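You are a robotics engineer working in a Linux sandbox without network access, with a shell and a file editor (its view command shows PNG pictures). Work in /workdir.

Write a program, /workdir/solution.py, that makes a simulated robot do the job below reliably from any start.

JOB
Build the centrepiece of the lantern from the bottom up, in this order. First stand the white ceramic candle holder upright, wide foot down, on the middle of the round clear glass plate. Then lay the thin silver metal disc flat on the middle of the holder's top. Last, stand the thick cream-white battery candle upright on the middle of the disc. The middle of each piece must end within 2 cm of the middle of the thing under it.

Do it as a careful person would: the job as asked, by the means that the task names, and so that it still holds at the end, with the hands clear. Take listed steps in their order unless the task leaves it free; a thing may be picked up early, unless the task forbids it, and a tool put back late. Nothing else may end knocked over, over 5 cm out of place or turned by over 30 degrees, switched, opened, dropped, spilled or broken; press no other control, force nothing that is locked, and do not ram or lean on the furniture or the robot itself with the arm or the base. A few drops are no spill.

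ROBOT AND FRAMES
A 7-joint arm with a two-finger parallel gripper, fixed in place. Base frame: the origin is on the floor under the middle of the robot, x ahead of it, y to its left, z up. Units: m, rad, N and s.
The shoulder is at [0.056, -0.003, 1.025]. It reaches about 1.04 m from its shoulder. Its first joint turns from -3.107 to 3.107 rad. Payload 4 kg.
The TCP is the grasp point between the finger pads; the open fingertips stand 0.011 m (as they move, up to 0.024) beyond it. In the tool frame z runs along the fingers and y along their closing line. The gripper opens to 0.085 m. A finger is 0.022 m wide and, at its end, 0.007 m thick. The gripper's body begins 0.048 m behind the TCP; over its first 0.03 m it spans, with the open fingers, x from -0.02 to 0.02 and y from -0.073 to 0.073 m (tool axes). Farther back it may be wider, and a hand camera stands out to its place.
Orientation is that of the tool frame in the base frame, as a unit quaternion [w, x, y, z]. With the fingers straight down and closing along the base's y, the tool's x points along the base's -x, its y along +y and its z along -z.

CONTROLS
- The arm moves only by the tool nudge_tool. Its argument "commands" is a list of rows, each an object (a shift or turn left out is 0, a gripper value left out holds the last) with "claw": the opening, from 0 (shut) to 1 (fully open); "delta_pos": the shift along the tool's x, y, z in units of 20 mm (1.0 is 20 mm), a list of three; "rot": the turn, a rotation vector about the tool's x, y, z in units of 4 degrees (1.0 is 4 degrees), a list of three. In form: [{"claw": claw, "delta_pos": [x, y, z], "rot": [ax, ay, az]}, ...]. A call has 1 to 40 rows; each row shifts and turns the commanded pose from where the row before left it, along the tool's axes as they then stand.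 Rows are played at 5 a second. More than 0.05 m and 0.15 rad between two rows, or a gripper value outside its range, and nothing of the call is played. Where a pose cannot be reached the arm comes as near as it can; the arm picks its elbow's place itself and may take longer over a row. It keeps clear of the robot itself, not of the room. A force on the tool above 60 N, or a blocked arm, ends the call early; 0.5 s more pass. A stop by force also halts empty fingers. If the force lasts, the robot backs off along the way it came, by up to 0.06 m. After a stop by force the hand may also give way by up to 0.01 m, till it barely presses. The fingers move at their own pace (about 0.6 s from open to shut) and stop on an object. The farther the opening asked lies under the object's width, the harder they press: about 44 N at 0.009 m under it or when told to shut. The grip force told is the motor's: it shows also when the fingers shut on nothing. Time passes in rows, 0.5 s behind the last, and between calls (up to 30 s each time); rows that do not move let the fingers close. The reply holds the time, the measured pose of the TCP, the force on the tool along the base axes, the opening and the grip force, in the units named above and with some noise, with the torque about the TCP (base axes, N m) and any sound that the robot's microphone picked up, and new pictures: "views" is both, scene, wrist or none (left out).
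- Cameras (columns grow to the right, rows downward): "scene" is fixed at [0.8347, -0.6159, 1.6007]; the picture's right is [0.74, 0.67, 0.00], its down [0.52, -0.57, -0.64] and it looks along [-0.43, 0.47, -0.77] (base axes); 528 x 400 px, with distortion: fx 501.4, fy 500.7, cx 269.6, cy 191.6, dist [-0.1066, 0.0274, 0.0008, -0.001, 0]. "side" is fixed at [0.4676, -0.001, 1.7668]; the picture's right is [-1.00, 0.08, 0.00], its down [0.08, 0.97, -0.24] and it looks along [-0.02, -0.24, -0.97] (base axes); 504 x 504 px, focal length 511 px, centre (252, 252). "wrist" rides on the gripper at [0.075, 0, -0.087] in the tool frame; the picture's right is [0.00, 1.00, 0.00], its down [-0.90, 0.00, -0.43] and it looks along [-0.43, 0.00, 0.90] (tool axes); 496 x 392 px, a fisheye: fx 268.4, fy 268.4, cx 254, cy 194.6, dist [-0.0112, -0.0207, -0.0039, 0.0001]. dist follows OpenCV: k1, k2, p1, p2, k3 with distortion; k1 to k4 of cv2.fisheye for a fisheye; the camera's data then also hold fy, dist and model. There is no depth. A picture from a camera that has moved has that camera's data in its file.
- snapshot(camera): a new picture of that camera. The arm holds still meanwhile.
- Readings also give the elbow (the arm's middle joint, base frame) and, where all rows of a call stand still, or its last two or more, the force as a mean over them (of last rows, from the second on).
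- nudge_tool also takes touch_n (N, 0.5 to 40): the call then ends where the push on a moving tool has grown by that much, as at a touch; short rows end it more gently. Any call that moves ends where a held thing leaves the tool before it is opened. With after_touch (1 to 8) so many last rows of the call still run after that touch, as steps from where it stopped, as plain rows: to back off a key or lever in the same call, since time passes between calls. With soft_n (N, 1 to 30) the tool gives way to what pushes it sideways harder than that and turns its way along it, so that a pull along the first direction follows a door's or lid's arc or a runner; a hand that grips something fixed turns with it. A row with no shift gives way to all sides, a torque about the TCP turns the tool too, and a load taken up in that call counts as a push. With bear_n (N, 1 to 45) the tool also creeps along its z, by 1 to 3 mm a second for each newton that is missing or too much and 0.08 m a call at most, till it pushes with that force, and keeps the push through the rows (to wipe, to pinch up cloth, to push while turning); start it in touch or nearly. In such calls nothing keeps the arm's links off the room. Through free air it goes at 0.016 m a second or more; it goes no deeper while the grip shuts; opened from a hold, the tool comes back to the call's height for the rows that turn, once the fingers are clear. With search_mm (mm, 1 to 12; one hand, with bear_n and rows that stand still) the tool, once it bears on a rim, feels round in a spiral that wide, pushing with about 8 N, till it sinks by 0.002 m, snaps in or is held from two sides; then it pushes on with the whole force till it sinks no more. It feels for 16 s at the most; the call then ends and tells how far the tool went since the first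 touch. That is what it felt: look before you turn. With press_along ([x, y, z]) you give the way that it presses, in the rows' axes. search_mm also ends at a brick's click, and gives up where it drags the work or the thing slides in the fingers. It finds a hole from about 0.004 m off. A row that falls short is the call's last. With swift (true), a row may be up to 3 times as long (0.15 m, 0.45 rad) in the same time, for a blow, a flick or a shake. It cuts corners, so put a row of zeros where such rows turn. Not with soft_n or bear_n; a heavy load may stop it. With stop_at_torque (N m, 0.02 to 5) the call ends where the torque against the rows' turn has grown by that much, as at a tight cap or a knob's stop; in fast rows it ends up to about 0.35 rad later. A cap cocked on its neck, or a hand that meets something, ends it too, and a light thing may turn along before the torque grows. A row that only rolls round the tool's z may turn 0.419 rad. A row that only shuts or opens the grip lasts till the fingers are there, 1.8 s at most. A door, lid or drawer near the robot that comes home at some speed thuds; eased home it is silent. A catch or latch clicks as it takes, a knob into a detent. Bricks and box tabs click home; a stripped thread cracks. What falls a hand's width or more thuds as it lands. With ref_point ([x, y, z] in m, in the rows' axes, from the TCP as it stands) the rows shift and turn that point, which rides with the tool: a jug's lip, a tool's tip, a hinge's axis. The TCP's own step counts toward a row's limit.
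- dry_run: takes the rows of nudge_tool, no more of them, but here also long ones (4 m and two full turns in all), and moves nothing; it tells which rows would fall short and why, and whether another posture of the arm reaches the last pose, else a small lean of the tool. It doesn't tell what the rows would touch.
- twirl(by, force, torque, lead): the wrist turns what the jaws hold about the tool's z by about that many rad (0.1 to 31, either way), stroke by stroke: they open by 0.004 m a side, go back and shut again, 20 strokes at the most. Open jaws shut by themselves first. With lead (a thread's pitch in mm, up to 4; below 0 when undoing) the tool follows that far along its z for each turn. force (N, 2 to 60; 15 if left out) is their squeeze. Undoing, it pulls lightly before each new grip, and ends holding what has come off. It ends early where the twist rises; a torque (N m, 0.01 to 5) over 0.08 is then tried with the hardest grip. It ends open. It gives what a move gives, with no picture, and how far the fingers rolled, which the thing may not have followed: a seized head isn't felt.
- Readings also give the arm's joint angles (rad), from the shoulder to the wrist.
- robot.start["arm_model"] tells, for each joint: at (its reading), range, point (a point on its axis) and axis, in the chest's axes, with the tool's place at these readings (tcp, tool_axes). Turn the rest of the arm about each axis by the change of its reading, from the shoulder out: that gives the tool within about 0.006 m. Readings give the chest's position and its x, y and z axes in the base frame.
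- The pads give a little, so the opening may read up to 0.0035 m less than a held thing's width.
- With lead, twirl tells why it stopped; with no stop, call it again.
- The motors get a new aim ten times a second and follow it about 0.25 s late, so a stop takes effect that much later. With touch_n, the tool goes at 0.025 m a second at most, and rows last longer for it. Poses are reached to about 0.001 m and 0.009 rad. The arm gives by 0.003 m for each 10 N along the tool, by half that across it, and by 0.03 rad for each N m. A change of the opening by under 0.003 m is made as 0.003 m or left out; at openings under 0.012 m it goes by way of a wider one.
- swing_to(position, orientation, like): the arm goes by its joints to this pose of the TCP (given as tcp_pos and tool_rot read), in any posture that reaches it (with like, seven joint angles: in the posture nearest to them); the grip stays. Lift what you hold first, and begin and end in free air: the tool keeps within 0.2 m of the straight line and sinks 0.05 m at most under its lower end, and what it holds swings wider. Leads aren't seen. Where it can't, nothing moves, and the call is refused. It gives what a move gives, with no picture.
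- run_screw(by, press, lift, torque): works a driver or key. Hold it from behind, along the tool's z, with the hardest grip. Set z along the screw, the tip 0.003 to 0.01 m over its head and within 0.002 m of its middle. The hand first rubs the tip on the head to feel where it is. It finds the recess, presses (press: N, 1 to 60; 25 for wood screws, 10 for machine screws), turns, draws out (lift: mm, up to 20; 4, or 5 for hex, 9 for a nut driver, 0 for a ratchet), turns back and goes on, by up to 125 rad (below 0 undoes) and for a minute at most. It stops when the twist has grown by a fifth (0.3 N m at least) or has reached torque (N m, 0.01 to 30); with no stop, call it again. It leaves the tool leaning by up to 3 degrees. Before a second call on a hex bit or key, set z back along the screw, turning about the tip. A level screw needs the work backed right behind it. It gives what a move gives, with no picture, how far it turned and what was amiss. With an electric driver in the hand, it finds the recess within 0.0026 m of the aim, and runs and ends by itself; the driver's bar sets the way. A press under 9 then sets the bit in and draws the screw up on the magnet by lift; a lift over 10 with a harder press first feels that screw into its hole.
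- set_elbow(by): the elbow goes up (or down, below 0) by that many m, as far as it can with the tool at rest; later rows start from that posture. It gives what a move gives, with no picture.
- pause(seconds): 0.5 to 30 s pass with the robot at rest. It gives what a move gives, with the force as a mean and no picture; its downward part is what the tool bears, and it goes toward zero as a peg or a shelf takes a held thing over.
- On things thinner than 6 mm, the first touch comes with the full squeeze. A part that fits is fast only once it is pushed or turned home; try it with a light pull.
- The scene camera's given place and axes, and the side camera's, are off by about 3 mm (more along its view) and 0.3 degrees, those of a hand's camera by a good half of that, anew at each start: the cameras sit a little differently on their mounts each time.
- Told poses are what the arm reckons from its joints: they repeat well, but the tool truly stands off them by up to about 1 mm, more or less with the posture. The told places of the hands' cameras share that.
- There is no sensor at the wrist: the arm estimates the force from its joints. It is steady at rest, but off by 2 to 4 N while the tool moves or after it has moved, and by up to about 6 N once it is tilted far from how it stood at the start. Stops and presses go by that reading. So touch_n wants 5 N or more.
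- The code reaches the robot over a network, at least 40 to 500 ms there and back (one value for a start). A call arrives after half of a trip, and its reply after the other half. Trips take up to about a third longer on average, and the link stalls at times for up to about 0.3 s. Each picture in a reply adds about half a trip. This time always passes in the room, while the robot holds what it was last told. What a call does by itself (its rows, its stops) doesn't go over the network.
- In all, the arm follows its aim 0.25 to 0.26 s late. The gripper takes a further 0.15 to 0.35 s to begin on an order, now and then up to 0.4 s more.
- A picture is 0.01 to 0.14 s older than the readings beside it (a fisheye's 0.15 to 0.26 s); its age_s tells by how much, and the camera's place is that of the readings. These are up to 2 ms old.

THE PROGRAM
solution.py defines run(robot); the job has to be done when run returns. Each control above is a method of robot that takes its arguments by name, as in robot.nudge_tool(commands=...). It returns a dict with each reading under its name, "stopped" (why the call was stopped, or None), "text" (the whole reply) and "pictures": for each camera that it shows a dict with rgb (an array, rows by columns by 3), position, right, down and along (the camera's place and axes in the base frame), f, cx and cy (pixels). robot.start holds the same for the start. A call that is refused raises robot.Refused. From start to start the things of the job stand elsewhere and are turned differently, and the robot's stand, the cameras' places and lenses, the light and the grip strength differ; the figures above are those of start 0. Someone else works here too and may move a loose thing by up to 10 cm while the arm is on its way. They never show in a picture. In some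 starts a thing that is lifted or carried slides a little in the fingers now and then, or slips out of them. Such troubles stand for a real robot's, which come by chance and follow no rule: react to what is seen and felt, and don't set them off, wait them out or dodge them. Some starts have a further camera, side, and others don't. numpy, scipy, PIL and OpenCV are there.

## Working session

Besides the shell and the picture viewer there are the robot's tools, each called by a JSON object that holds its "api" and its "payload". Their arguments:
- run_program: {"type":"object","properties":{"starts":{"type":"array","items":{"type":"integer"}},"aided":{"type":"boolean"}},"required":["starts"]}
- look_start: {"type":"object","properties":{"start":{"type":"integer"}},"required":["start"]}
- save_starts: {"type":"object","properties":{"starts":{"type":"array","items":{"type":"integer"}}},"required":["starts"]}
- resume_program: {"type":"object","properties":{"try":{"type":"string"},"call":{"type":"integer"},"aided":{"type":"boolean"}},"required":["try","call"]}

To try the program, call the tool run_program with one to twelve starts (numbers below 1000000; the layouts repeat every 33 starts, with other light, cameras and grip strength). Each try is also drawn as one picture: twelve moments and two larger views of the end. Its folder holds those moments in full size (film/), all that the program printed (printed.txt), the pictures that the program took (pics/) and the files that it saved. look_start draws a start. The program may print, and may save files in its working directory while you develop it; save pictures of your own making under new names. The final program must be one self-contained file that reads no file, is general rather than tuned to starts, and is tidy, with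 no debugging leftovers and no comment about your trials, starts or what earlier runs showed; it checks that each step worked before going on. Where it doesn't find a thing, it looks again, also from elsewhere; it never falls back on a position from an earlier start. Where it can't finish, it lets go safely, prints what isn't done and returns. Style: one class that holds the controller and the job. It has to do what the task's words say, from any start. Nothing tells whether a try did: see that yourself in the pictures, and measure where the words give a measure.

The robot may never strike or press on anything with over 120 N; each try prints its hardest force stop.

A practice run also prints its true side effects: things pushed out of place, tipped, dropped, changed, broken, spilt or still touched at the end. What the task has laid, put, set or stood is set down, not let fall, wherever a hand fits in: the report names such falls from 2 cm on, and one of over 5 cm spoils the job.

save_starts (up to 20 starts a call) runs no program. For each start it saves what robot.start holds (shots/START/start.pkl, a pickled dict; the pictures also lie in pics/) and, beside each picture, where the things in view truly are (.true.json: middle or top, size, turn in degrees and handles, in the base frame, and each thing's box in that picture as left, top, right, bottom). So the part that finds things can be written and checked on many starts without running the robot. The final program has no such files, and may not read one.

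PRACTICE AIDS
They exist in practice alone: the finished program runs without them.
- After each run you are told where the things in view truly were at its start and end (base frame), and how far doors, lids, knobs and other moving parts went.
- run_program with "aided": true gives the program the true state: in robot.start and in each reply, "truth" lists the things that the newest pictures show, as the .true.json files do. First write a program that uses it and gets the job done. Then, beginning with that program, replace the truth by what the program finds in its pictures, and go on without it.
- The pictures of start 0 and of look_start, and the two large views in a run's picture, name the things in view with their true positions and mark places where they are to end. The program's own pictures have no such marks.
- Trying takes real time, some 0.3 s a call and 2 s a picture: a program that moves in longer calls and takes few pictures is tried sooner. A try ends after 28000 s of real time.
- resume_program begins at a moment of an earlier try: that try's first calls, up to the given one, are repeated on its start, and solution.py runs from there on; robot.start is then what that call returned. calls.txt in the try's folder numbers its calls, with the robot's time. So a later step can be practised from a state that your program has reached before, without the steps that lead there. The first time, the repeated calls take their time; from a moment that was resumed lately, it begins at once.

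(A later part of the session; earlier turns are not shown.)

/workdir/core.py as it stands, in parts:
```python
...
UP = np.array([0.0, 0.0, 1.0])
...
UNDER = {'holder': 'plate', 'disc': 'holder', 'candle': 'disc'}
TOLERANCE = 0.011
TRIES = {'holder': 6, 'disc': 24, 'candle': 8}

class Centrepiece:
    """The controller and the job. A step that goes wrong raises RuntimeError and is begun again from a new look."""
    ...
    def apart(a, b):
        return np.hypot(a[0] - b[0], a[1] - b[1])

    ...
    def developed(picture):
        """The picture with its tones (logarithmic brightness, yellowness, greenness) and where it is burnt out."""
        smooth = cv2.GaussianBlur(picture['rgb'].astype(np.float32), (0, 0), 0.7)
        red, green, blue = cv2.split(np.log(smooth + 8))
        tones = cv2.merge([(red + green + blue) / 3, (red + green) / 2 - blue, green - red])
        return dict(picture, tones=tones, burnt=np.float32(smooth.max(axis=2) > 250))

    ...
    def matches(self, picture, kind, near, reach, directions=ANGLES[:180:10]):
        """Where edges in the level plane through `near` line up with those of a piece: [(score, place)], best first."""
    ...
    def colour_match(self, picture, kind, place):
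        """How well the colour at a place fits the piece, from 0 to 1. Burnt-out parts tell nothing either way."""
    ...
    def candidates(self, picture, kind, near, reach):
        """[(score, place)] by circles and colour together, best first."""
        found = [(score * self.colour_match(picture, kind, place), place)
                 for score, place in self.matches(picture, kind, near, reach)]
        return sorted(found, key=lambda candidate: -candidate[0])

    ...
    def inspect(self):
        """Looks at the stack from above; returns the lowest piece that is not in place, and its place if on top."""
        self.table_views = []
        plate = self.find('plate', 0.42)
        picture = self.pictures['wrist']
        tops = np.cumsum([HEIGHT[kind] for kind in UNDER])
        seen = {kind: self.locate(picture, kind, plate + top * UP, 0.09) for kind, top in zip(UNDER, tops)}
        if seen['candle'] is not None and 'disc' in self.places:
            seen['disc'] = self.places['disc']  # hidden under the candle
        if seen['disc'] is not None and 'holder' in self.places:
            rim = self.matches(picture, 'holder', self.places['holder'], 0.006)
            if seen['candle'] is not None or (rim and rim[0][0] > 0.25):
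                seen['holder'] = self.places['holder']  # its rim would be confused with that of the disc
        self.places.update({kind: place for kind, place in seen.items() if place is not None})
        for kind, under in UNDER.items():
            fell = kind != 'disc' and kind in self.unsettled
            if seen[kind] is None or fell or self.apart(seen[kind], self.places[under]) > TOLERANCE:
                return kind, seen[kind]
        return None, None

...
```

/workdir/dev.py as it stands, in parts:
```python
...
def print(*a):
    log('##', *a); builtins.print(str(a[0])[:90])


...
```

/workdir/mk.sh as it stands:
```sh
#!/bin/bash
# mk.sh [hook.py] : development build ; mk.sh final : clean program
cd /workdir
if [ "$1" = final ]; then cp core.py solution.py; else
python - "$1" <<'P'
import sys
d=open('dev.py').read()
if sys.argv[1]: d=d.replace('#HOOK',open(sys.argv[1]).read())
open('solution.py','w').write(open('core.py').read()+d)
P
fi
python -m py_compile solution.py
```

{"api": "run_program", "payload": {"starts": [300,301,302,303,304,305,306,307,308,309,310,311]}}

```text
start 300: the program ran to its end; ended at 215 s after 116 calls; force stops 0; side effects: none; picture: runs/040_start300/film.png
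truly, at the start (base frame, m): candle holder middle [0.426, -0.302, 0.818], turned 87.0 degrees; round glass plate top [0.601, -0.08, 0.764], turned 0.0 degrees; metal disc middle [0.338, -0.486, 0.762], turned 94.0 degrees; battery candle middle [0.575, -0.311, 0.811], turned -3.0 degrees; metal disc top [0.338, -0.486, 0.763], turned 94.0 degrees; wooden slat middle [0.45, -0.031, 0.773], turned 101.0 degrees; adhesive tube cap middle [0.337, -0.003, 0.779], turned -9.0 degrees; round glass plate middle [0.601, -0.08, 0.762], turned 0.0 degrees; craft adhesive tube middle [0.346, 0.059, 0.771], turned -9.0 degrees; wooden slat middle [0.635, 0.065, 0.773], turned -5.0 degrees; wooden slat middle [0.621, 0.087, 0.773], turned -5.0 degrees; wooden slat middle [0.741, -0.155, 0.773], turned 96.0 degrees
truly, at the end (base frame, m): candle holder middle [0.602, -0.081, 0.822], turned 117.0 degrees; round glass plate top [0.601, -0.08, 0.764], turned 0.0 degrees; metal disc middle [0.602, -0.08, 0.882], turned 84.0 degrees; battery candle middle [0.6, -0.077, 0.935], turned 19.0 degrees; metal disc top [0.602, -0.08, 0.883], turned 84.0 degrees; round glass plate middle [0.601, -0.08, 0.762], turned 0.0 degrees; wooden slat middle [0.45, -0.031, 0.773], turned 101.0 degrees; wooden slat middle [0.635, 0.065, 0.773], turned -5.0 degrees; wooden slat middle [0.621, 0.087, 0.773], turned -5.0 degrees; wooden slat middle [0.741, -0.155, 0.773], turned 96.0 degrees; adhesive tube cap middle [0.337, -0.003, 0.779], turned -9.0 degrees; craft adhesive tube middle [0.346, 0.059, 0.771], turned -9.0 degrees; loaded glue stick middle [0.933, -0.18, 0.918], slid to 0.0 (shut 0.0, open 0.134); hot glue gun middle [0.921, -0.219, 0.792], turned 74.0 degrees
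truly, parts that move: loaded glue stick slides from 0 (shut) to 134 (open) mm: 0 at the start, 0 to 0 on the way, 0 at the end; battery candle button slides from 0 (shut) to 3 (open) mm: -0 at the start, -0 to -0 on the way, -0 at the end; glue gun trigger turns from 0 (shut) to 20 (open) degrees: -0 at the start, -0 to -0 on the way, -0 at the end; glue gun stand turns from 0 (shut) to 120 (open) degrees: -0 at the start, -0 to -0 on the way, -0 at the end
Trouble with the disc: stopped in row 7: the held thing left the tool; the commanded pose is now the measured one
Trouble with the disc: the disc is not where it was
Trouble with the disc: stopped in row 16: the held thing left the tool; the commanded pose is now the measured one
The centrepiece is built.

start 301: the program ran to its end; ended at 199 s after 116 calls; force stops 0; side effects: none; picture: runs/040_start301/film.png
truly, at the start (base frame, m): candle holder middle [0.034, -0.481, 0.818], turned 77.0 degrees; round glass plate top [0.369, -0.482, 0.764], turned -45.0 degrees; metal disc middle [-0.002, -0.617, 0.762], turned -116.0 degrees; battery candle middle [0.211, -0.644, 0.811], turned 18.0 degrees; metal disc top [-0.002, -0.617, 0.763], turned -116.0 degrees
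truly, at the end (base frame, m): candle holder middle [0.362, -0.484, 0.822], turned 103.0 degrees; round glass plate top [0.369, -0.482, 0.764], turned -45.0 degrees; metal disc middle [0.363, -0.484, 0.882], turned -110.0 degrees; battery candle middle [0.368, -0.488, 0.935], turned 43.0 degrees; metal disc top [0.363, -0.484, 0.883], turned -110.0 degrees; round glass plate middle [0.369, -0.482, 0.762], turned -45.0 degrees; wooden slat middle [0.297, -0.34, 0.773], turned 56.0 degrees; wooden slat middle [0.495, -0.403, 0.773], turned -50.0 degrees; wooden slat middle [0.501, -0.378, 0.773], turned -50.0 degrees; wooden slat middle [0.415, -0.633, 0.773], turned 51.0 degrees; adhesive tube cap middle [0.236, -0.24, 0.779], turned -54.0 degrees; craft adhesive tube middle [0.287, -0.203, 0.771], turned -54.0 degrees; loaded glue stick middle [0.532, -0.787, 0.918], slid to 0.0 (shut 0.0, open 0.134); hot glue gun middle [0.497, -0.806, 0.792], turned 29.0 degrees
truly, parts that move: loaded glue stick slides from 0 (shut) to 134 (open) mm: 0 at the start, 0 to 0 on the way, 0 at the end; battery candle button slides from 0 (shut) to 3 (open) mm: -0 at the start, -0 to -0 on the way, -0 at the end; glue gun trigger turns from 0 (shut) to 20 (open) degrees: -0 at the start, -0 to -0 on the way, -0 at the end
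Trouble with the holder: the holder is not where it was
Trouble with the disc: stopped in row 12: the held thing left the tool; the commanded pose is now the measured one
Trouble with the disc: stopped in row 4: the held thing left the tool; the commanded pose is now the measured one
The centrepiece is built.

start 302: the program ran to its end; ended at 175 s after 77 calls; force stops 0; side effects: none; picture: runs/040_start302/film.png
truly, at the start (base frame, m): candle holder middle [0.159, -0.463, 0.818], turned -137.0 degrees; round glass plate top [0.439, -0.553, 0.764], turned -45.0 degrees; metal disc middle [0.083, -0.687, 0.762], turned 7.0 degrees; battery candle middle [0.299, -0.753, 0.811], turned 135.0 degrees; metal disc top [0.083, -0.687, 0.763], turned 7.0 degrees; adhesive tube cap middle [0.307, -0.311, 0.779], turned -54.0 degrees; wooden slat middle [0.367, -0.411, 0.773], turned 56.0 degrees; craft adhesive tube middle [0.357, -0.274, 0.771], turned -54.0 degrees; round glass plate middle [0.439, -0.553, 0.762], turned -45.0 degrees
truly, at the end (base frame, m): candle holder middle [0.444, -0.552, 0.822], turned -134.0 degrees; round glass plate top [0.439, -0.553, 0.764], turned -45.0 degrees; metal disc middle [0.444, -0.55, 0.882], turned 7.0 degrees; battery candle middle [0.446, -0.55, 0.935], turned 173.0 degrees; metal disc top [0.444, -0.55, 0.883], turned 7.0 degrees; round glass plate middle [0.439, -0.553, 0.762], turned -45.0 degrees; wooden slat middle [0.367, -0.411, 0.773], turned 56.0 degrees; wooden slat middle [0.565, -0.474, 0.773], turned -50.0 degrees; wooden slat middle [0.572, -0.448, 0.773], turned -50.0 degrees; wooden slat middle [0.485, -0.704, 0.773], turned 51.0 degrees; adhesive tube cap middle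 [0.307, -0.311, 0.779], turned -54.0 degrees; craft adhesive tube middle [0.357, -0.274, 0.771], turned -54.0 degrees; loaded glue stick middle [0.603, -0.858, 0.918], slid to 0.0 (shut 0.0, open 0.134); hot glue gun middle [0.567, -0.877, 0.792], turned 29.0 degrees
truly, parts that move: loaded glue stick slides from 0 (shut) to 134 (open) mm: 0 at the start, 0 to 0 on the way, 0 at the end; glue gun trigger turns from 0 (shut) to 20 (open) degrees: -0 at the start, -0 to -0 on the way, -0 at the end
The centrepiece is built.

start 303: the program ran to its end; ended at 141 s after 61 calls; force stops 0; side effects: none; picture: runs/040_start303/film.png
truly, at the start (base frame, m): candle holder middle [0.183, -0.36, 0.818], turned 137.0 degrees; round glass plate top [0.439, -0.482, 0.764], turned -45.0 degrees; metal disc middle [-0.003, -0.556, 0.762], turned -117.0 degrees; battery candle middle [0.309, -0.677, 0.811], turned -113.0 degrees; metal disc top [-0.003, -0.556, 0.763], turned -117.0 degrees; adhesive tube cap middle [0.307, -0.24, 0.779], turned -54.0 degrees; wooden slat middle [0.367, -0.34, 0.773], turned 56.0 degrees; craft adhesive tube middle [0.357, -0.203, 0.771], turned -54.0 degrees; round glass plate middle [0.439, -0.482, 0.762], turned -45.0 degrees; wooden slat middle [0.572, -0.378, 0.773], turned -50.0 degrees; wooden slat middle [0.565, -0.403, 0.773], turned -50.0 degrees; battery candle button middle [0.324, -0.641, 0.778], slid to -0.0 (shut 0.0, open 0.003)
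truly, at the end (base frame, m): candle holder middle [0.445, -0.482, 0.822], turned 137.0 degrees; round glass plate top [0.439, -0.482, 0.764], turned -45.0 degrees; metal disc middle [0.444, -0.48, 0.882], turned -99.0 degrees; battery candle middle [0.444, -0.481, 0.935], turned -95.0 degrees; metal disc top [0.444, -0.48, 0.883], turned -99.0 degrees; round glass plate middle [0.439, -0.482, 0.762], turned -45.0 degrees; wooden slat middle [0.367, -0.34, 0.773], turned 56.0 degrees; wooden slat middle [0.565, -0.403, 0.773], turned -50.0 degrees; wooden slat middle [0.572, -0.378, 0.773], turned -50.0 degrees; wooden slat middle [0.485, -0.633, 0.773], turned 51.0 degrees; adhesive tube cap middle [0.307, -0.24, 0.779], turned -54.0 degrees; craft adhesive tube middle [0.357, -0.203, 0.771], turned -54.0 degrees; loaded glue stick middle [0.603, -0.787, 0.918], slid to 0.0 (shut 0.0, open 0.134); hot glue gun middle [0.567, -0.806, 0.792], turned 29.0 degrees
truly, parts that move: battery candle button slides from 0 (shut) to 3 (open) mm: -0 at the start, -0 to -0 on the way, -0 at the end; loaded glue stick slides from 0 (shut) to 134 (open) mm: 0 at the start, 0 to 0 on the way, 0 at the end; glue gun trigger turns from 0 (shut) to 20 (open) degrees: -0 at the start, -0 to -0 on the way, -0 at the end
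The centrepiece is built.

start 304: the program ran to its end; ended at 162 s after 85 calls; force stops 0; side effects: none; picture: runs/040_start304/film.png
truly, at the start (base frame, m): candle holder middle [0.387, -0.429, 0.818], turned 12.0 degrees; round glass plate top [0.651, -0.03, 0.764], turned 0.0 degrees; metal disc middle [0.538, -0.429, 0.762], turned 108.0 degrees; battery candle middle [0.69, -0.258, 0.811], turned 47.0 degrees; metal disc top [0.538, -0.429, 0.763], turned 108.0 degrees; wooden slat middle [0.5, 0.019, 0.773], turned 101.0 degrees; adhesive tube cap middle [0.387, 0.047, 0.779], turned -9.0 degrees
truly, at the end (base frame, m): candle holder middle [0.651, -0.03, 0.822], turned 55.0 degrees; round glass plate top [0.651, -0.03, 0.764], turned 0.0 degrees; metal disc middle [0.65, -0.028, 0.882], turned 109.0 degrees; battery candle middle [0.648, -0.025, 0.935], turned 63.0 degrees; metal disc top [0.65, -0.028, 0.883], turned 109.0 degrees; round glass plate middle [0.651, -0.03, 0.762], turned 0.0 degrees; wooden slat middle [0.5, 0.019, 0.773], turned 101.0 degrees; wooden slat middle [0.685, 0.115, 0.773], turned -5.0 degrees; wooden slat middle [0.671, 0.137, 0.773], turned -5.0 degrees; wooden slat middle [0.791, -0.105, 0.773], turned 96.0 degrees; adhesive tube cap middle [0.387, 0.047, 0.779], turned -9.0 degrees; craft adhesive tube middle [0.396, 0.109, 0.771], turned -9.0 degrees; loaded glue stick middle [0.983, -0.13, 0.918], slid to 0.0 (shut 0.0, open 0.134); hot glue gun middle [0.971, -0.169, 0.792], turned 74.0 degrees
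truly, parts that move: loaded glue stick slides from 0 (shut) to 134 (open) mm: 0 at the start, 0 to 0 on the way, 0 at the end; battery candle button slides from 0 (shut) to 3 (open) mm: -0 at the start, -0 to -0 on the way, -0 at the end; glue gun trigger turns from 0 (shut) to 20 (open) degrees: -0 at the start, -0 to -0 on the way, -0 at the end
Trouble with the disc: stopped in row 10: the held thing left the tool; the commanded pose is now the measured one
The centrepiece is built.

start 305: the program ran to its end; ended at 181 s after 91 calls; force stops 0; side effects: none; picture: runs/040_start305/film.png
truly, at the start (base frame, m): candle holder middle [0.228, -0.513, 0.818], turned -58.0 degrees; round glass plate top [0.51, -0.482, 0.764], turned -45.0 degrees; metal disc middle [0.046, -0.754, 0.762], turned 38.0 degrees; battery candle middle [0.417, -0.714, 0.811], turned -45.0 degrees; metal disc top [0.046, -0.754, 0.763], turned 38.0 degrees
truly, at the end (base frame, m): candle holder middle [0.512, -0.489, 0.822], turned -39.0 degrees; round glass plate top [0.51, -0.482, 0.764], turned -45.0 degrees; metal disc middle [0.513, -0.492, 0.882], turned 36.0 degrees; battery candle middle [0.513, -0.492, 0.935], turned -26.0 degrees; metal disc top [0.513, -0.492, 0.883], turned 36.0 degrees; round glass plate middle [0.51, -0.482, 0.762], turned -45.0 degrees; wooden slat middle [0.438, -0.34, 0.773], turned 56.0 degrees; wooden slat middle [0.636, -0.403, 0.773], turned -50.0 degrees; wooden slat middle [0.642, -0.378, 0.773], turned -50.0 degrees; wooden slat middle [0.556, -0.633, 0.773], turned 51.0 degrees; adhesive tube cap middle [0.378, -0.24, 0.779], turned -54.0 degrees; loaded glue stick middle [0.674, -0.787, 0.918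], slid to 0.0 (shut 0.0, open 0.134); craft adhesive tube middle [0.428, -0.203, 0.771], turned -54.0 degrees; hot glue gun middle [0.638, -0.806, 0.792], turned 29.0 degrees; small wooden block middle [0.283, -0.714, 0.765], turned 35.0 degrees; wooden finial middle [0.34, -0.778, 0.785], turned -45.0 degrees
truly, parts that move: loaded glue stick slides from 0 (shut) to 134 (open) mm: 0 at the start, 0 to 0 on the way, 0 at the end; battery candle button slides from 0 (shut) to 3 (open) mm: -0 at the start, -0 to -0 on the way, -0 at the end; glue gun trigger turns from 0 (shut) to 20 (open) degrees: -0 at the start, -0 to -0 on the way, -0 at the end; glue gun stand turns from 0 (shut) to 120 (open) degrees: -0 at the start, -0 to -0 on the way, -0 at the end
Trouble with the holder: the holder is not where it was
The centrepiece is built.

start 306: the program ran to its end; ended at 131 s after 61 calls; force stops 0; side effects: none; picture: runs/040_start306/film.png
truly, at the start (base frame, m): candle holder middle [0.427, -0.471, 0.818], turned -179.0 degrees; round glass plate top [0.601, -0.03, 0.764], turned 0.0 degrees; metal disc middle [0.351, -0.24, 0.762], turned -80.0 degrees; battery candle middle [0.643, -0.265, 0.811], turned -47.0 degrees; metal disc top [0.351, -0.24, 0.763], turned -80.0 degrees
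truly, at the end (base frame, m): candle holder middle [0.605, -0.03, 0.822], turned -140.0 degrees; round glass plate top [0.601, -0.03, 0.764], turned 0.0 degrees; metal disc middle [0.609, -0.028, 0.882], turned -41.0 degrees; battery candle middle [0.61, -0.026, 0.935], turned 5.0 degrees; metal disc top [0.609, -0.028, 0.883], turned -41.0 degrees; round glass plate middle [0.601, -0.03, 0.762], turned 0.0 degrees; wooden slat middle [0.45, 0.019, 0.773], turned 101.0 degrees; wooden slat middle [0.635, 0.115, 0.773], turned -5.0 degrees; wooden slat middle [0.621, 0.137, 0.773], turned -5.0 degrees; wooden slat middle [0.741, -0.105, 0.773], turned 96.0 degrees; adhesive tube cap middle [0.337, 0.047, 0.779], turned -9.0 degrees; craft adhesive tube middle [0.346, 0.109, 0.771], turned -9.0 degrees; loaded glue stick middle [0.933, -0.13, 0.918], slid to 0.0 (shut 0.0, open 0.134); hot glue gun middle [0.921, -0.169, 0.792], turned 74.0 degrees; small wooden block middle [0.605, -0.355, 0.765], turned 80.0 degrees
truly, parts that move: loaded glue stick slides from 0 (shut) to 134 (open) mm: 0 at the start, 0 to 0 on the way, 0 at the end; battery candle button slides from 0 (shut) to 3 (open) mm: -0 at the start, -0 to -0 on the way, -0 at the end; glue gun trigger turns from 0 (shut) to 20 (open) degrees: -0 at the start, -0 to -0 on the way, -0 at the end
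The centrepiece is built.

start 307: the program ran to its end; ended at 185 s after 104 calls; force stops 0; side effects: none; picture: runs/040_start307/film.png
truly, at the start (base frame, m): candle holder middle [0.026, -0.68, 0.818], turned -153.0 degrees; round glass plate top [0.439, -0.482, 0.764], turned -45.0 degrees; metal disc middle [0.139, -0.485, 0.762], turned 95.0 degrees; battery candle middle [0.266, -0.634, 0.811], turned -51.0 degrees; metal disc top [0.139, -0.485, 0.763], turned 95.0 degrees
truly, at the end (base frame, m): candle holder middle [0.447, -0.485, 0.822], turned -113.0 degrees; round glass plate top [0.439, -0.482, 0.764], turned -45.0 degrees; metal disc middle [0.45, -0.486, 0.882], turned 95.0 degrees; battery candle middle [0.452, -0.486, 0.935], turned -29.0 degrees; metal disc top [0.45, -0.486, 0.883], turned 95.0 degrees
truly, parts that move: loaded glue stick slides from 0 (shut) to 134 (open) mm: 0 at the start, 0 to 0 on the way, 0 at the end; battery candle button slides from 0 (shut) to 3 (open) mm: -0 at the start, -0 to -0 on the way, -0 at the end; glue gun trigger turns from 0 (shut) to 20 (open) degrees: -0 at the start, -0 to -0 on the way, -0 at the end; front screen wing turns from 0 (shut) to 80 (open) degrees: 0 at the start, 0 to 0 on the way, 0 at the end; glue gun stand turns from 0 (shut) to 120 (open) degrees: -0 at the start, -0 to -0 on the way, -0 at the end
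Giving up: the candle is nowhere to be seen
Not done: the holder is not on the middle of the plate.
Not done: the disc is not on the middle of the holder.
Not done: the candle is not on the middle of the disc.

start 308: the program ran to its end; ended at 147 s after 85 calls; force stops 0; side effects: none; picture: runs/040_start308/film.png
truly, at the start (base frame, m): candle holder middle [0.456, -0.235, 0.818], turned 84.0 degrees; round glass plate top [0.651, -0.03, 0.764], turned 0.0 degrees; metal disc middle [0.405, -0.493, 0.762], turned -146.0 degrees; battery candle middle [0.691, -0.254, 0.811], turned 146.0 degrees; metal disc top [0.405, -0.493, 0.763], turned -146.0 degrees; adhesive tube cap middle [0.387, 0.047, 0.779], turned -9.0 degrees; wooden slat middle [0.5, 0.019, 0.773], turned 101.0 degrees; craft adhesive tube middle [0.396, 0.109, 0.771], turned -9.0 degrees; round glass plate middle [0.651, -0.03, 0.762], turned 0.0 degrees; wooden slat middle [0.671, 0.137, 0.773], turned -5.0 degrees; wooden slat middle [0.685, 0.115, 0.773], turned -5.0 degrees
truly, at the end (base frame, m): candle holder middle [0.65, -0.035, 0.822], turned 112.0 degrees; round glass plate top [0.651, -0.03, 0.764], turned 0.0 degrees; metal disc middle [0.652, -0.034, 0.882], turned -148.0 degrees; battery candle middle [0.653, -0.034, 0.935], turned 165.0 degrees; metal disc top [0.652, -0.034, 0.883], turned -148.0 degrees; battery candle button middle [0.69, -0.044, 0.901], slid to -0.0 (shut 0.0, open 0.003); round glass plate middle [0.651, -0.03, 0.762], turned 0.0 degrees; wooden slat middle [0.5, 0.019, 0.773], turned 101.0 degrees; wooden slat middle [0.685, 0.115, 0.773], turned -5.0 degrees; wooden slat middle [0.671, 0.137, 0.773], turned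 -5.0 degrees; wooden slat middle [0.791, -0.105, 0.773], turned 96.0 degrees; adhesive tube cap middle [0.387, 0.047, 0.779], turned -9.0 degrees; craft adhesive tube middle [0.396, 0.109, 0.771], turned -9.0 degrees; loaded glue stick middle [0.983, -0.13, 0.918], slid to 0.0 (shut 0.0, open 0.134); hot glue gun middle [0.971, -0.169, 0.792], turned 74.0 degrees; small wooden block middle [0.655, -0.355, 0.765], turned 80.0 degrees
truly, parts that move: battery candle button slides from 0 (shut) to 3 (open) mm: -0 at the start, -0 to -0 on the way, -0 at the end; loaded glue stick slides from 0 (shut) to 134 (open) mm: 0 at the start, 0 to 0 on the way, 0 at the end; glue gun trigger turns from 0 (shut) to 20 (open) degrees: -0 at the start, -0 to -0 on the way, -0 at the end
Trouble with the disc: stopped in row 11: the held thing left the tool; the commanded pose is now the measured one
The centrepiece is built.

start 309: the program ran to its end; ended at 141 s after 76 calls; force stops 0; side effects: none; picture: runs/040_start309/film.png
truly, at the start (base frame, m): candle holder middle [0.424, -0.292, 0.818], turned -98.0 degrees; round glass plate top [0.651, -0.03, 0.764], turned 0.0 degrees; metal disc middle [0.458, -0.487, 0.762], turned -137.0 degrees; battery candle middle [0.631, -0.254, 0.811], turned 5.0 degrees; metal disc top [0.458, -0.487, 0.763], turned -137.0 degrees
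truly, at the end (base frame, m): candle holder middle [0.653, -0.032, 0.822], turned -77.0 degrees; round glass plate top [0.651, -0.03, 0.764], turned 0.0 degrees; metal disc middle [0.652, -0.026, 0.882], turned -138.0 degrees; battery candle middle [0.652, -0.027, 0.935], turned 27.0 degrees; metal disc top [0.652, -0.026, 0.883], turned -138.0 degrees; round glass plate middle [0.651, -0.03, 0.762], turned 0.0 degrees; wooden slat middle [0.5, 0.019, 0.773], turned 101.0 degrees; wooden slat middle [0.685, 0.115, 0.773], turned -5.0 degrees; wooden slat middle [0.671, 0.137, 0.773], turned -5.0 degrees; wooden slat middle [0.791, -0.105, 0.773], turned 96.0 degrees; adhesive tube cap middle [0.387, 0.047, 0.779], turned -9.0 degrees; craft adhesive tube middle [0.396, 0.109, 0.771], turned -9.0 degrees; loaded glue stick middle [0.983, -0.13, 0.918], slid to 0.0 (shut 0.0, open 0.134); hot glue gun middle [0.971, -0.169, 0.792], turned 74.0 degrees; small wooden block middle [0.655, -0.355, 0.765], turned 80.0 degrees
truly, parts that move: loaded glue stick slides from 0 (shut) to 134 (open) mm: 0 at the start, 0 to 0 on the way, 0 at the end; battery candle button slides from 0 (shut) to 3 (open) mm: -0 at the start, -0 to -0 on the way, -0 at the end; glue gun trigger turns from 0 (shut) to 20 (open) degrees: -0 at the start, -0 to -0 on the way, -0 at the end
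Trouble with the holder: the holder is not where it was
The centrepiece is built.

start 310: the program ran to its end; ended at 139 s after 61 calls; force stops 0; side effects: none; picture: runs/040_start310/film.png
truly, at the start (base frame, m): candle holder middle [0.328, -0.612, 0.818], turned 158.0 degrees; round glass plate top [0.51, -0.482, 0.764], turned -45.0 degrees; metal disc middle [0.205, -0.486, 0.762], turned 144.0 degrees; battery candle middle [0.417, -0.714, 0.811], turned -45.0 degrees; metal disc top [0.205, -0.486, 0.763], turned 144.0 degrees; adhesive tube cap middle [0.378, -0.24, 0.779], turned -54.0 degrees; craft adhesive tube middle [0.428, -0.203, 0.771], turned -54.0 degrees; wooden slat middle [0.438, -0.34, 0.773], turned 56.0 degrees; round glass plate middle [0.51, -0.482, 0.762], turned -45.0 degrees; wooden slat middle [0.642, -0.378, 0.773], turned -50.0 degrees
truly, at the end (base frame, m): candle holder middle [0.513, -0.482, 0.822], turned 177.0 degrees; round glass plate top [0.51, -0.482, 0.764], turned -45.0 degrees; metal disc middle [0.515, -0.479, 0.882], turned 144.0 degrees; battery candle middle [0.517, -0.479, 0.935], turned -38.0 degrees; metal disc top [0.515, -0.479, 0.883], turned 144.0 degrees; round glass plate middle [0.51, -0.482, 0.762], turned -45.0 degrees; wooden slat middle [0.438, -0.34, 0.773], turned 56.0 degrees; wooden slat middle [0.636, -0.403, 0.773], turned -50.0 degrees; wooden slat middle [0.642, -0.378, 0.773], turned -50.0 degrees; wooden slat middle [0.556, -0.633, 0.773], turned 51.0 degrees; adhesive tube cap middle [0.378, -0.24, 0.779], turned -54.0 degrees; craft adhesive tube middle [0.428, -0.203, 0.771], turned -54.0 degrees; loaded glue stick middle [0.674, -0.787,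 0.918], slid to 0.0 (shut 0.0, open 0.134); hot glue gun middle [0.638, -0.806, 0.792], turned 29.0 degrees; small wooden block middle [0.283, -0.714, 0.765], turned 35.0 degrees
truly, parts that move: battery candle button slides from 0 (shut) to 3 (open) mm: -0 at the start, -0 to -0 on the way, -0 at the end; loaded glue stick slides from 0 (shut) to 134 (open) mm: 0 at the start, 0 to 0 on the way, 0 at the end; glue gun trigger turns from 0 (shut) to 20 (open) degrees: -0 at the start, -0 to -0 on the way, -0 at the end; glue gun stand turns from 0 (shut) to 120 (open) degrees: -0 at the start, -0 to -0 on the way, -0 at the end
The centrepiece is built.

start 311: the program ran to its end; ended at 229 s after 108 calls; force stops 0; side effects: none; picture: runs/040_start311/film.png
truly, at the start (base frame, m): candle holder middle [0.501, -0.442, 0.818], turned -1.0 degrees; round glass plate top [0.601, -0.08, 0.764], turned 0.0 degrees; metal disc middle [0.332, -0.363, 0.762], turned 7.0 degrees; battery candle middle [0.7, -0.31, 0.811], turned 0.0 degrees; metal disc top [0.332, -0.363, 0.763], turned 7.0 degrees
truly, at the end (base frame, m): candle holder middle [0.604, -0.074, 0.822], turned 23.0 degrees; metal disc middle [0.606, -0.078, 0.882], turned 6.0 degrees; battery candle middle [0.606, -0.079, 0.935], turned -2.0 degrees; metal disc top [0.606, -0.078, 0.883], turned 6.0 degrees; round glass plate middle [0.601, -0.08, 0.762], turned 0.0 degrees; wooden slat middle [0.45, -0.031, 0.773], turned 101.0 degrees; wooden slat middle [0.635, 0.065, 0.773], turned -5.0 degrees; wooden slat middle [0.621, 0.087, 0.773], turned -5.0 degrees; wooden slat middle [0.741, -0.155, 0.773], turned 96.0 degrees; adhesive tube cap middle [0.337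, -0.003, 0.779], turned -9.0 degrees; craft adhesive tube middle [0.346, 0.059, 0.771], turned -9.0 degrees; loaded glue stick middle [0.933, -0.18, 0.918], slid to 0.0 (shut 0.0, open 0.134); hot glue gun middle [0.921, -0.219, 0.792], turned 74.0 degrees
truly, parts that move: loaded glue stick slides from 0 (shut) to 134 (open) mm: 0 at the start, 0 to 0 on the way, 0 at the end; battery candle button slides from 0 (shut) to 3 (open) mm: -0 at the start, -0 to -0 on the way, -0 at the end; glue gun trigger turns from 0 (shut) to 20 (open) degrees: -0 at the start, -0 to -0 on the way, -0 at the end; glue gun stand turns from 0 (shut) to 120 (open) degrees: -0 at the start, -0 to -0 on the way, -0 at the end
Trouble with the disc: stopped in row 14: the held thing left the tool; the commanded pose is now the measured one
Trouble with the disc: stopped in row 11: the held thing left the tool; the commanded pose is now the measured one
The centrepiece is built.
```

```bash
cd /workdir; ls runs/040_start307/pics | head -100 | tr '\n' ' '; cat runs/040_start307/pics/*wrist.json | head -c 700
```

```text
000_scene.json 000_scene.png 000_side.json 000_side.png 000_wrist.json 000_wrist.png 003_wrist.json 003_wrist.png 005_wrist.json 005_wrist.png 008_wrist.json 008_wrist.png 012_wrist.json 012_wrist.png 014_wrist.json 014_wrist.png 017_wrist.json 017_wrist.png 033_wrist.json 033_wrist.png 035_wrist.json 035_wrist.png 038_wrist.json 038_wrist.png 041_wrist.json 041_wrist.png 044_wrist.json 044_wrist.png 047_wrist.json 047_wrist.png 057_wrist.json 057_wrist.png 059_wrist.json 059_wrist.png 063_wrist.json 063_wrist.png 065_wrist.json 065_wrist.png 068_wrist.json 068_wrist.png 071_wrist.json 071_wrist.png 079_wrist.json 079_wrist.png 081_wrist.json 081_wrist.png 082_scene.json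 082_scene.png 083_wrist.json 083_wrist.png 084_side.json 084_side.png 086_wrist.json 086_wrist.png 088_wrist.json 088_wrist.png 091_wrist.json 091_wrist.png 093_wrist.json 093_wrist.png 096_wrist.json 096_wrist.png 098_wrist.json 098_wrist.png 100_wrist.json 100_wrist.png 103_wrist.json 103_wrist.png 105_wrist.json 105_wrist.png 107_wrist.json 107_wrist.png 110_wrist.json 110_wrist.png 112_wrist.json 112_wrist.png 114_wrist.json 114_wrist.png 117_wrist.json 117_wrist.png 119_wrist.json 119_wrist.png 122_wrist.json 122_wrist.png 124_wrist.json 124_wrist.png 126_wrist.json 126_wrist.png {"position": [-0.163, -0.3655, 1.1539], "right": [-0.0002, 1.0, -0.0012], "down": [0.9026, 0.0007, 0.4305], "along": [0.4305, -0.001, -0.9026], "f": 268.4, "cx": 254.0, "cy": 194.6, "fy": 268.4, "dist": [-0.0112, -0.0207, -0.0039, 0.0001], "model": "fisheye", "age_s": 0.218}{"position": [0.4366, -0.485, 1.1792], "right": [-0.7897, -0.6134, 0.0026], "down": [-0.6134, 0.7897, 0.0073], "along": [-0.0065, 0.0041, -1.0], "f": 268.4, "cx": 254.0, "cy": 194.6, "fy": 268.4, "dist": [-0.0112, -0.0207, -0.0039, 0.0001], "model": "fisheye", "age_s": 0.203}{"position": [0.264, -0.634, 1.1299], "right": [-0.9514, -0.3081, 0.0002], "down": [-0.3081, 0.9513, 0.0058], "along": [-0.0019, 0.0055, -1.0], "f": 
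```

```bash
cd /workdir; cat > t16.py <<'E'
import json,sys,cv2,numpy as np
from core import *
np.set_printoptions(precision=3,suppress=True,linewidth=200)
def load(d,n):
    j=json.load(open(f'runs/{d}/pics/{n}_wrist.json')); p={k:(np.array(v) if k in('position','right','down','along') else v) for k,v in j.items()}
    p['rgb']=cv2.imread(f'runs/{d}/pics/{n}_wrist.png')[:,:,::-1].copy(); return Centrepiece.developed(p)
C=Centrepiece.__new__(Centrepiece)
if __name__=='__main__':
    ims=[]
    for n in ('003','033','057','079'):
        pic=load('040_start307',n); ims.append(pic['rgb'][:,:,::-1])
        f=C.candidates(pic,'plate',np.array([.439,-.482,.764]),.2); plate=f[0][1]; print(n,'plate',f[0])
        for k,z in (('holder',.115),('disc',.118),('candle',.198)):
            m=C.matches(pic,k,plate+z*UP,.09)[:2]
            print('  ',k,[(round(float(s),2),round(float(C.colour_match(pic,k,p)),2),p) for s,p in m])
    cv2.imwrite('v/a.png',np.hstack(ims[1:]))
E
python t16.py
```

```text
003 plate (np.float64(0.47322785047052524), array([ 0.444, -0.485,  0.764]))
   holder [(0.17, 0.01, array([ 0.511, -0.473,  0.879])), (0.16, 0.03, array([ 0.477, -0.506,  0.879]))]
   disc [(0.23, 0.0, array([ 0.511, -0.476,  0.882])), (0.22, 0.0, array([ 0.405, -0.424,  0.882]))]
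   candle [(0.24, 0.52, array([ 0.438, -0.416,  0.962])), (0.22, 0.3, array([ 0.452, -0.396,  0.962]))]
033 plate (np.float64(0.4655581952167904), array([ 0.444, -0.484,  0.764]))
   holder [(0.71, 1.0, array([ 0.449, -0.486,  0.879])), (0.22, 0.02, array([ 0.432, -0.397,  0.879]))]
   disc [(0.79, 0.15, array([ 0.45 , -0.484,  0.882])), (0.32, 0.0, array([ 0.426, -0.396,  0.882]))]
   candle [(0.58, 0.02, array([ 0.445, -0.488,  0.962])), (0.29, 0.58, array([ 0.438, -0.42 ,  0.962]))]
057 plate (np.float64(0.46830449375225824), array([ 0.444, -0.485,  0.764]))
   holder [(0.62, 0.65, array([ 0.45 , -0.488,  0.879])), (0.2, 0.02, array([ 0.428, -0.397,  0.879]))]
   disc [(0.87, 0.98, array([ 0.453, -0.488,  0.882])), (0.27, 0.0, array([ 0.424, -0.398,  0.882]))]
   candle [(0.58, 0.01, array([ 0.45 , -0.487,  0.962])), (0.29, 0.56, array([ 0.437, -0.42 ,  0.962]))]
079 plate (np.float64(0.4750506174976718), array([ 0.437, -0.484,  0.764]))
   holder [(0.53, 0.0, array([ 0.46 , -0.485,  0.879])), (0.24, 0.04, array([ 0.427, -0.4  ,  0.879]))]
   disc [(0.67, 0.0, array([ 0.463, -0.48 ,  0.882])), (0.3, 0.01, array([ 0.425, -0.398,  0.882]))]
   candle [(0.75, 1.0, array([ 0.455, -0.49 ,  0.962])), (0.31, 0.32, array([ 0.436, -0.418,  0.962]))]
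```

View /workdir/v/a.png

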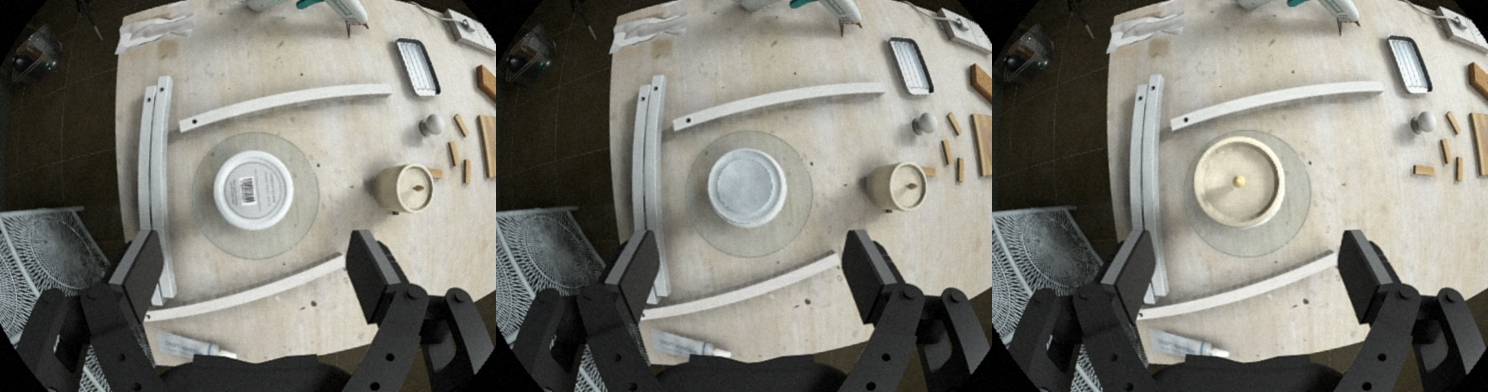

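```bash
cd /workdir; python - <<'E'
s=open('core.py').read()
def R(a,b):
    global s
    assert s.count(a)==1,(s.count(a),a)
    s=s.replace(a,b)
R("TOLERANCE = 0.011\n","AIM, LIMIT = 0.011, 0.02  # how far off the middle the topmost piece may be left, and one that carries another\n")
R('''            if seen[kind] is None or fell or self.apart(seen[kind], self.places[under]) > TOLERANCE:
''','''            covered = any(UNDER[other] == kind and seen[other] is not None for other in UNDER)
            if seen[kind] is None or fell or self.apart(seen[kind], self.places[under]) > (LIMIT if covered else AIM):
''')
open('core.py','w').write(s)
E
awk 'length>120' core.py; grep -n TOLERANCE core.py dev.py; ./mk.sh final; sed -n '/    def inspect/,$p' solution.py
```

```text
    def inspect(self):
        """Looks at the stack from above; returns the lowest piece that is not in place, and its place if on top."""
        self.table_views = []
        plate = self.find('plate', 0.42)
        picture = self.pictures['wrist']
        tops = np.cumsum([HEIGHT[kind] for kind in UNDER])
        seen = {kind: self.locate(picture, kind, plate + top * UP, 0.09) for kind, top in zip(UNDER, tops)}
        if seen['candle'] is not None and 'disc' in self.places:
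            seen['disc'] = self.places['disc']  # hidden under the candle
        if seen['disc'] is not None and 'holder' in self.places:
            rim = self.matches(picture, 'holder', self.places['holder'], 0.006)
            if seen['candle'] is not None or (rim and rim[0][0] > 0.25):
                seen['holder'] = self.places['holder']  # its rim would be confused with that of the disc
        self.places.update({kind: place for kind, place in seen.items() if place is not None})
        for kind, under in UNDER.items():
            fell = kind != 'disc' and kind in self.unsettled
            covered = any(UNDER[other] == kind and seen[other] is not None for other in UNDER)
            if seen[kind] is None or fell or self.apart(seen[kind], self.places[under]) > (LIMIT if covered else AIM):
                return kind, seen[kind]
        return None, None

    def build(self):
        """Works on the lowest piece that is not in place until a look shows the whole stack; returns what is left."""
        kind = 'holder'
        for _ in range(sum(TRIES.values())):
            try:
                kind, place = self.inspect()
                if kind is None:
                    return []
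                if self.tries[kind] == TRIES[kind]:
                    break
                self.tries[kind] += 1
                if kind == 'holder':
                    self.find('candle')
                    self.stand_holder(self.find('holder') if place is None else place)
                elif kind == 'candle':
                    self.stand_candle(self.find('candle') if place is None else place)
                elif place is None:
                    self.find('candle')
                    self.lay_disc(self.find('disc'))
                else:
                    self.centre_disc()
            except (RuntimeError, self.robot.Refused) as trouble:
                print(f'Trouble with the {kind}: {trouble}')
            except LookupError as trouble:
                print(f'Giving up: {trouble}')
                break
            finally:
                self.let_go()
        return list(UNDER)[list(UNDER).index(kind):]


def run(robot):
    left = Centrepiece(robot).build()
    for kind in left:
        print(f'Not done: the {kind} is not on the middle of the {UNDER[kind]}.')
    if not left:
        print('The centrepiece is built.')
```

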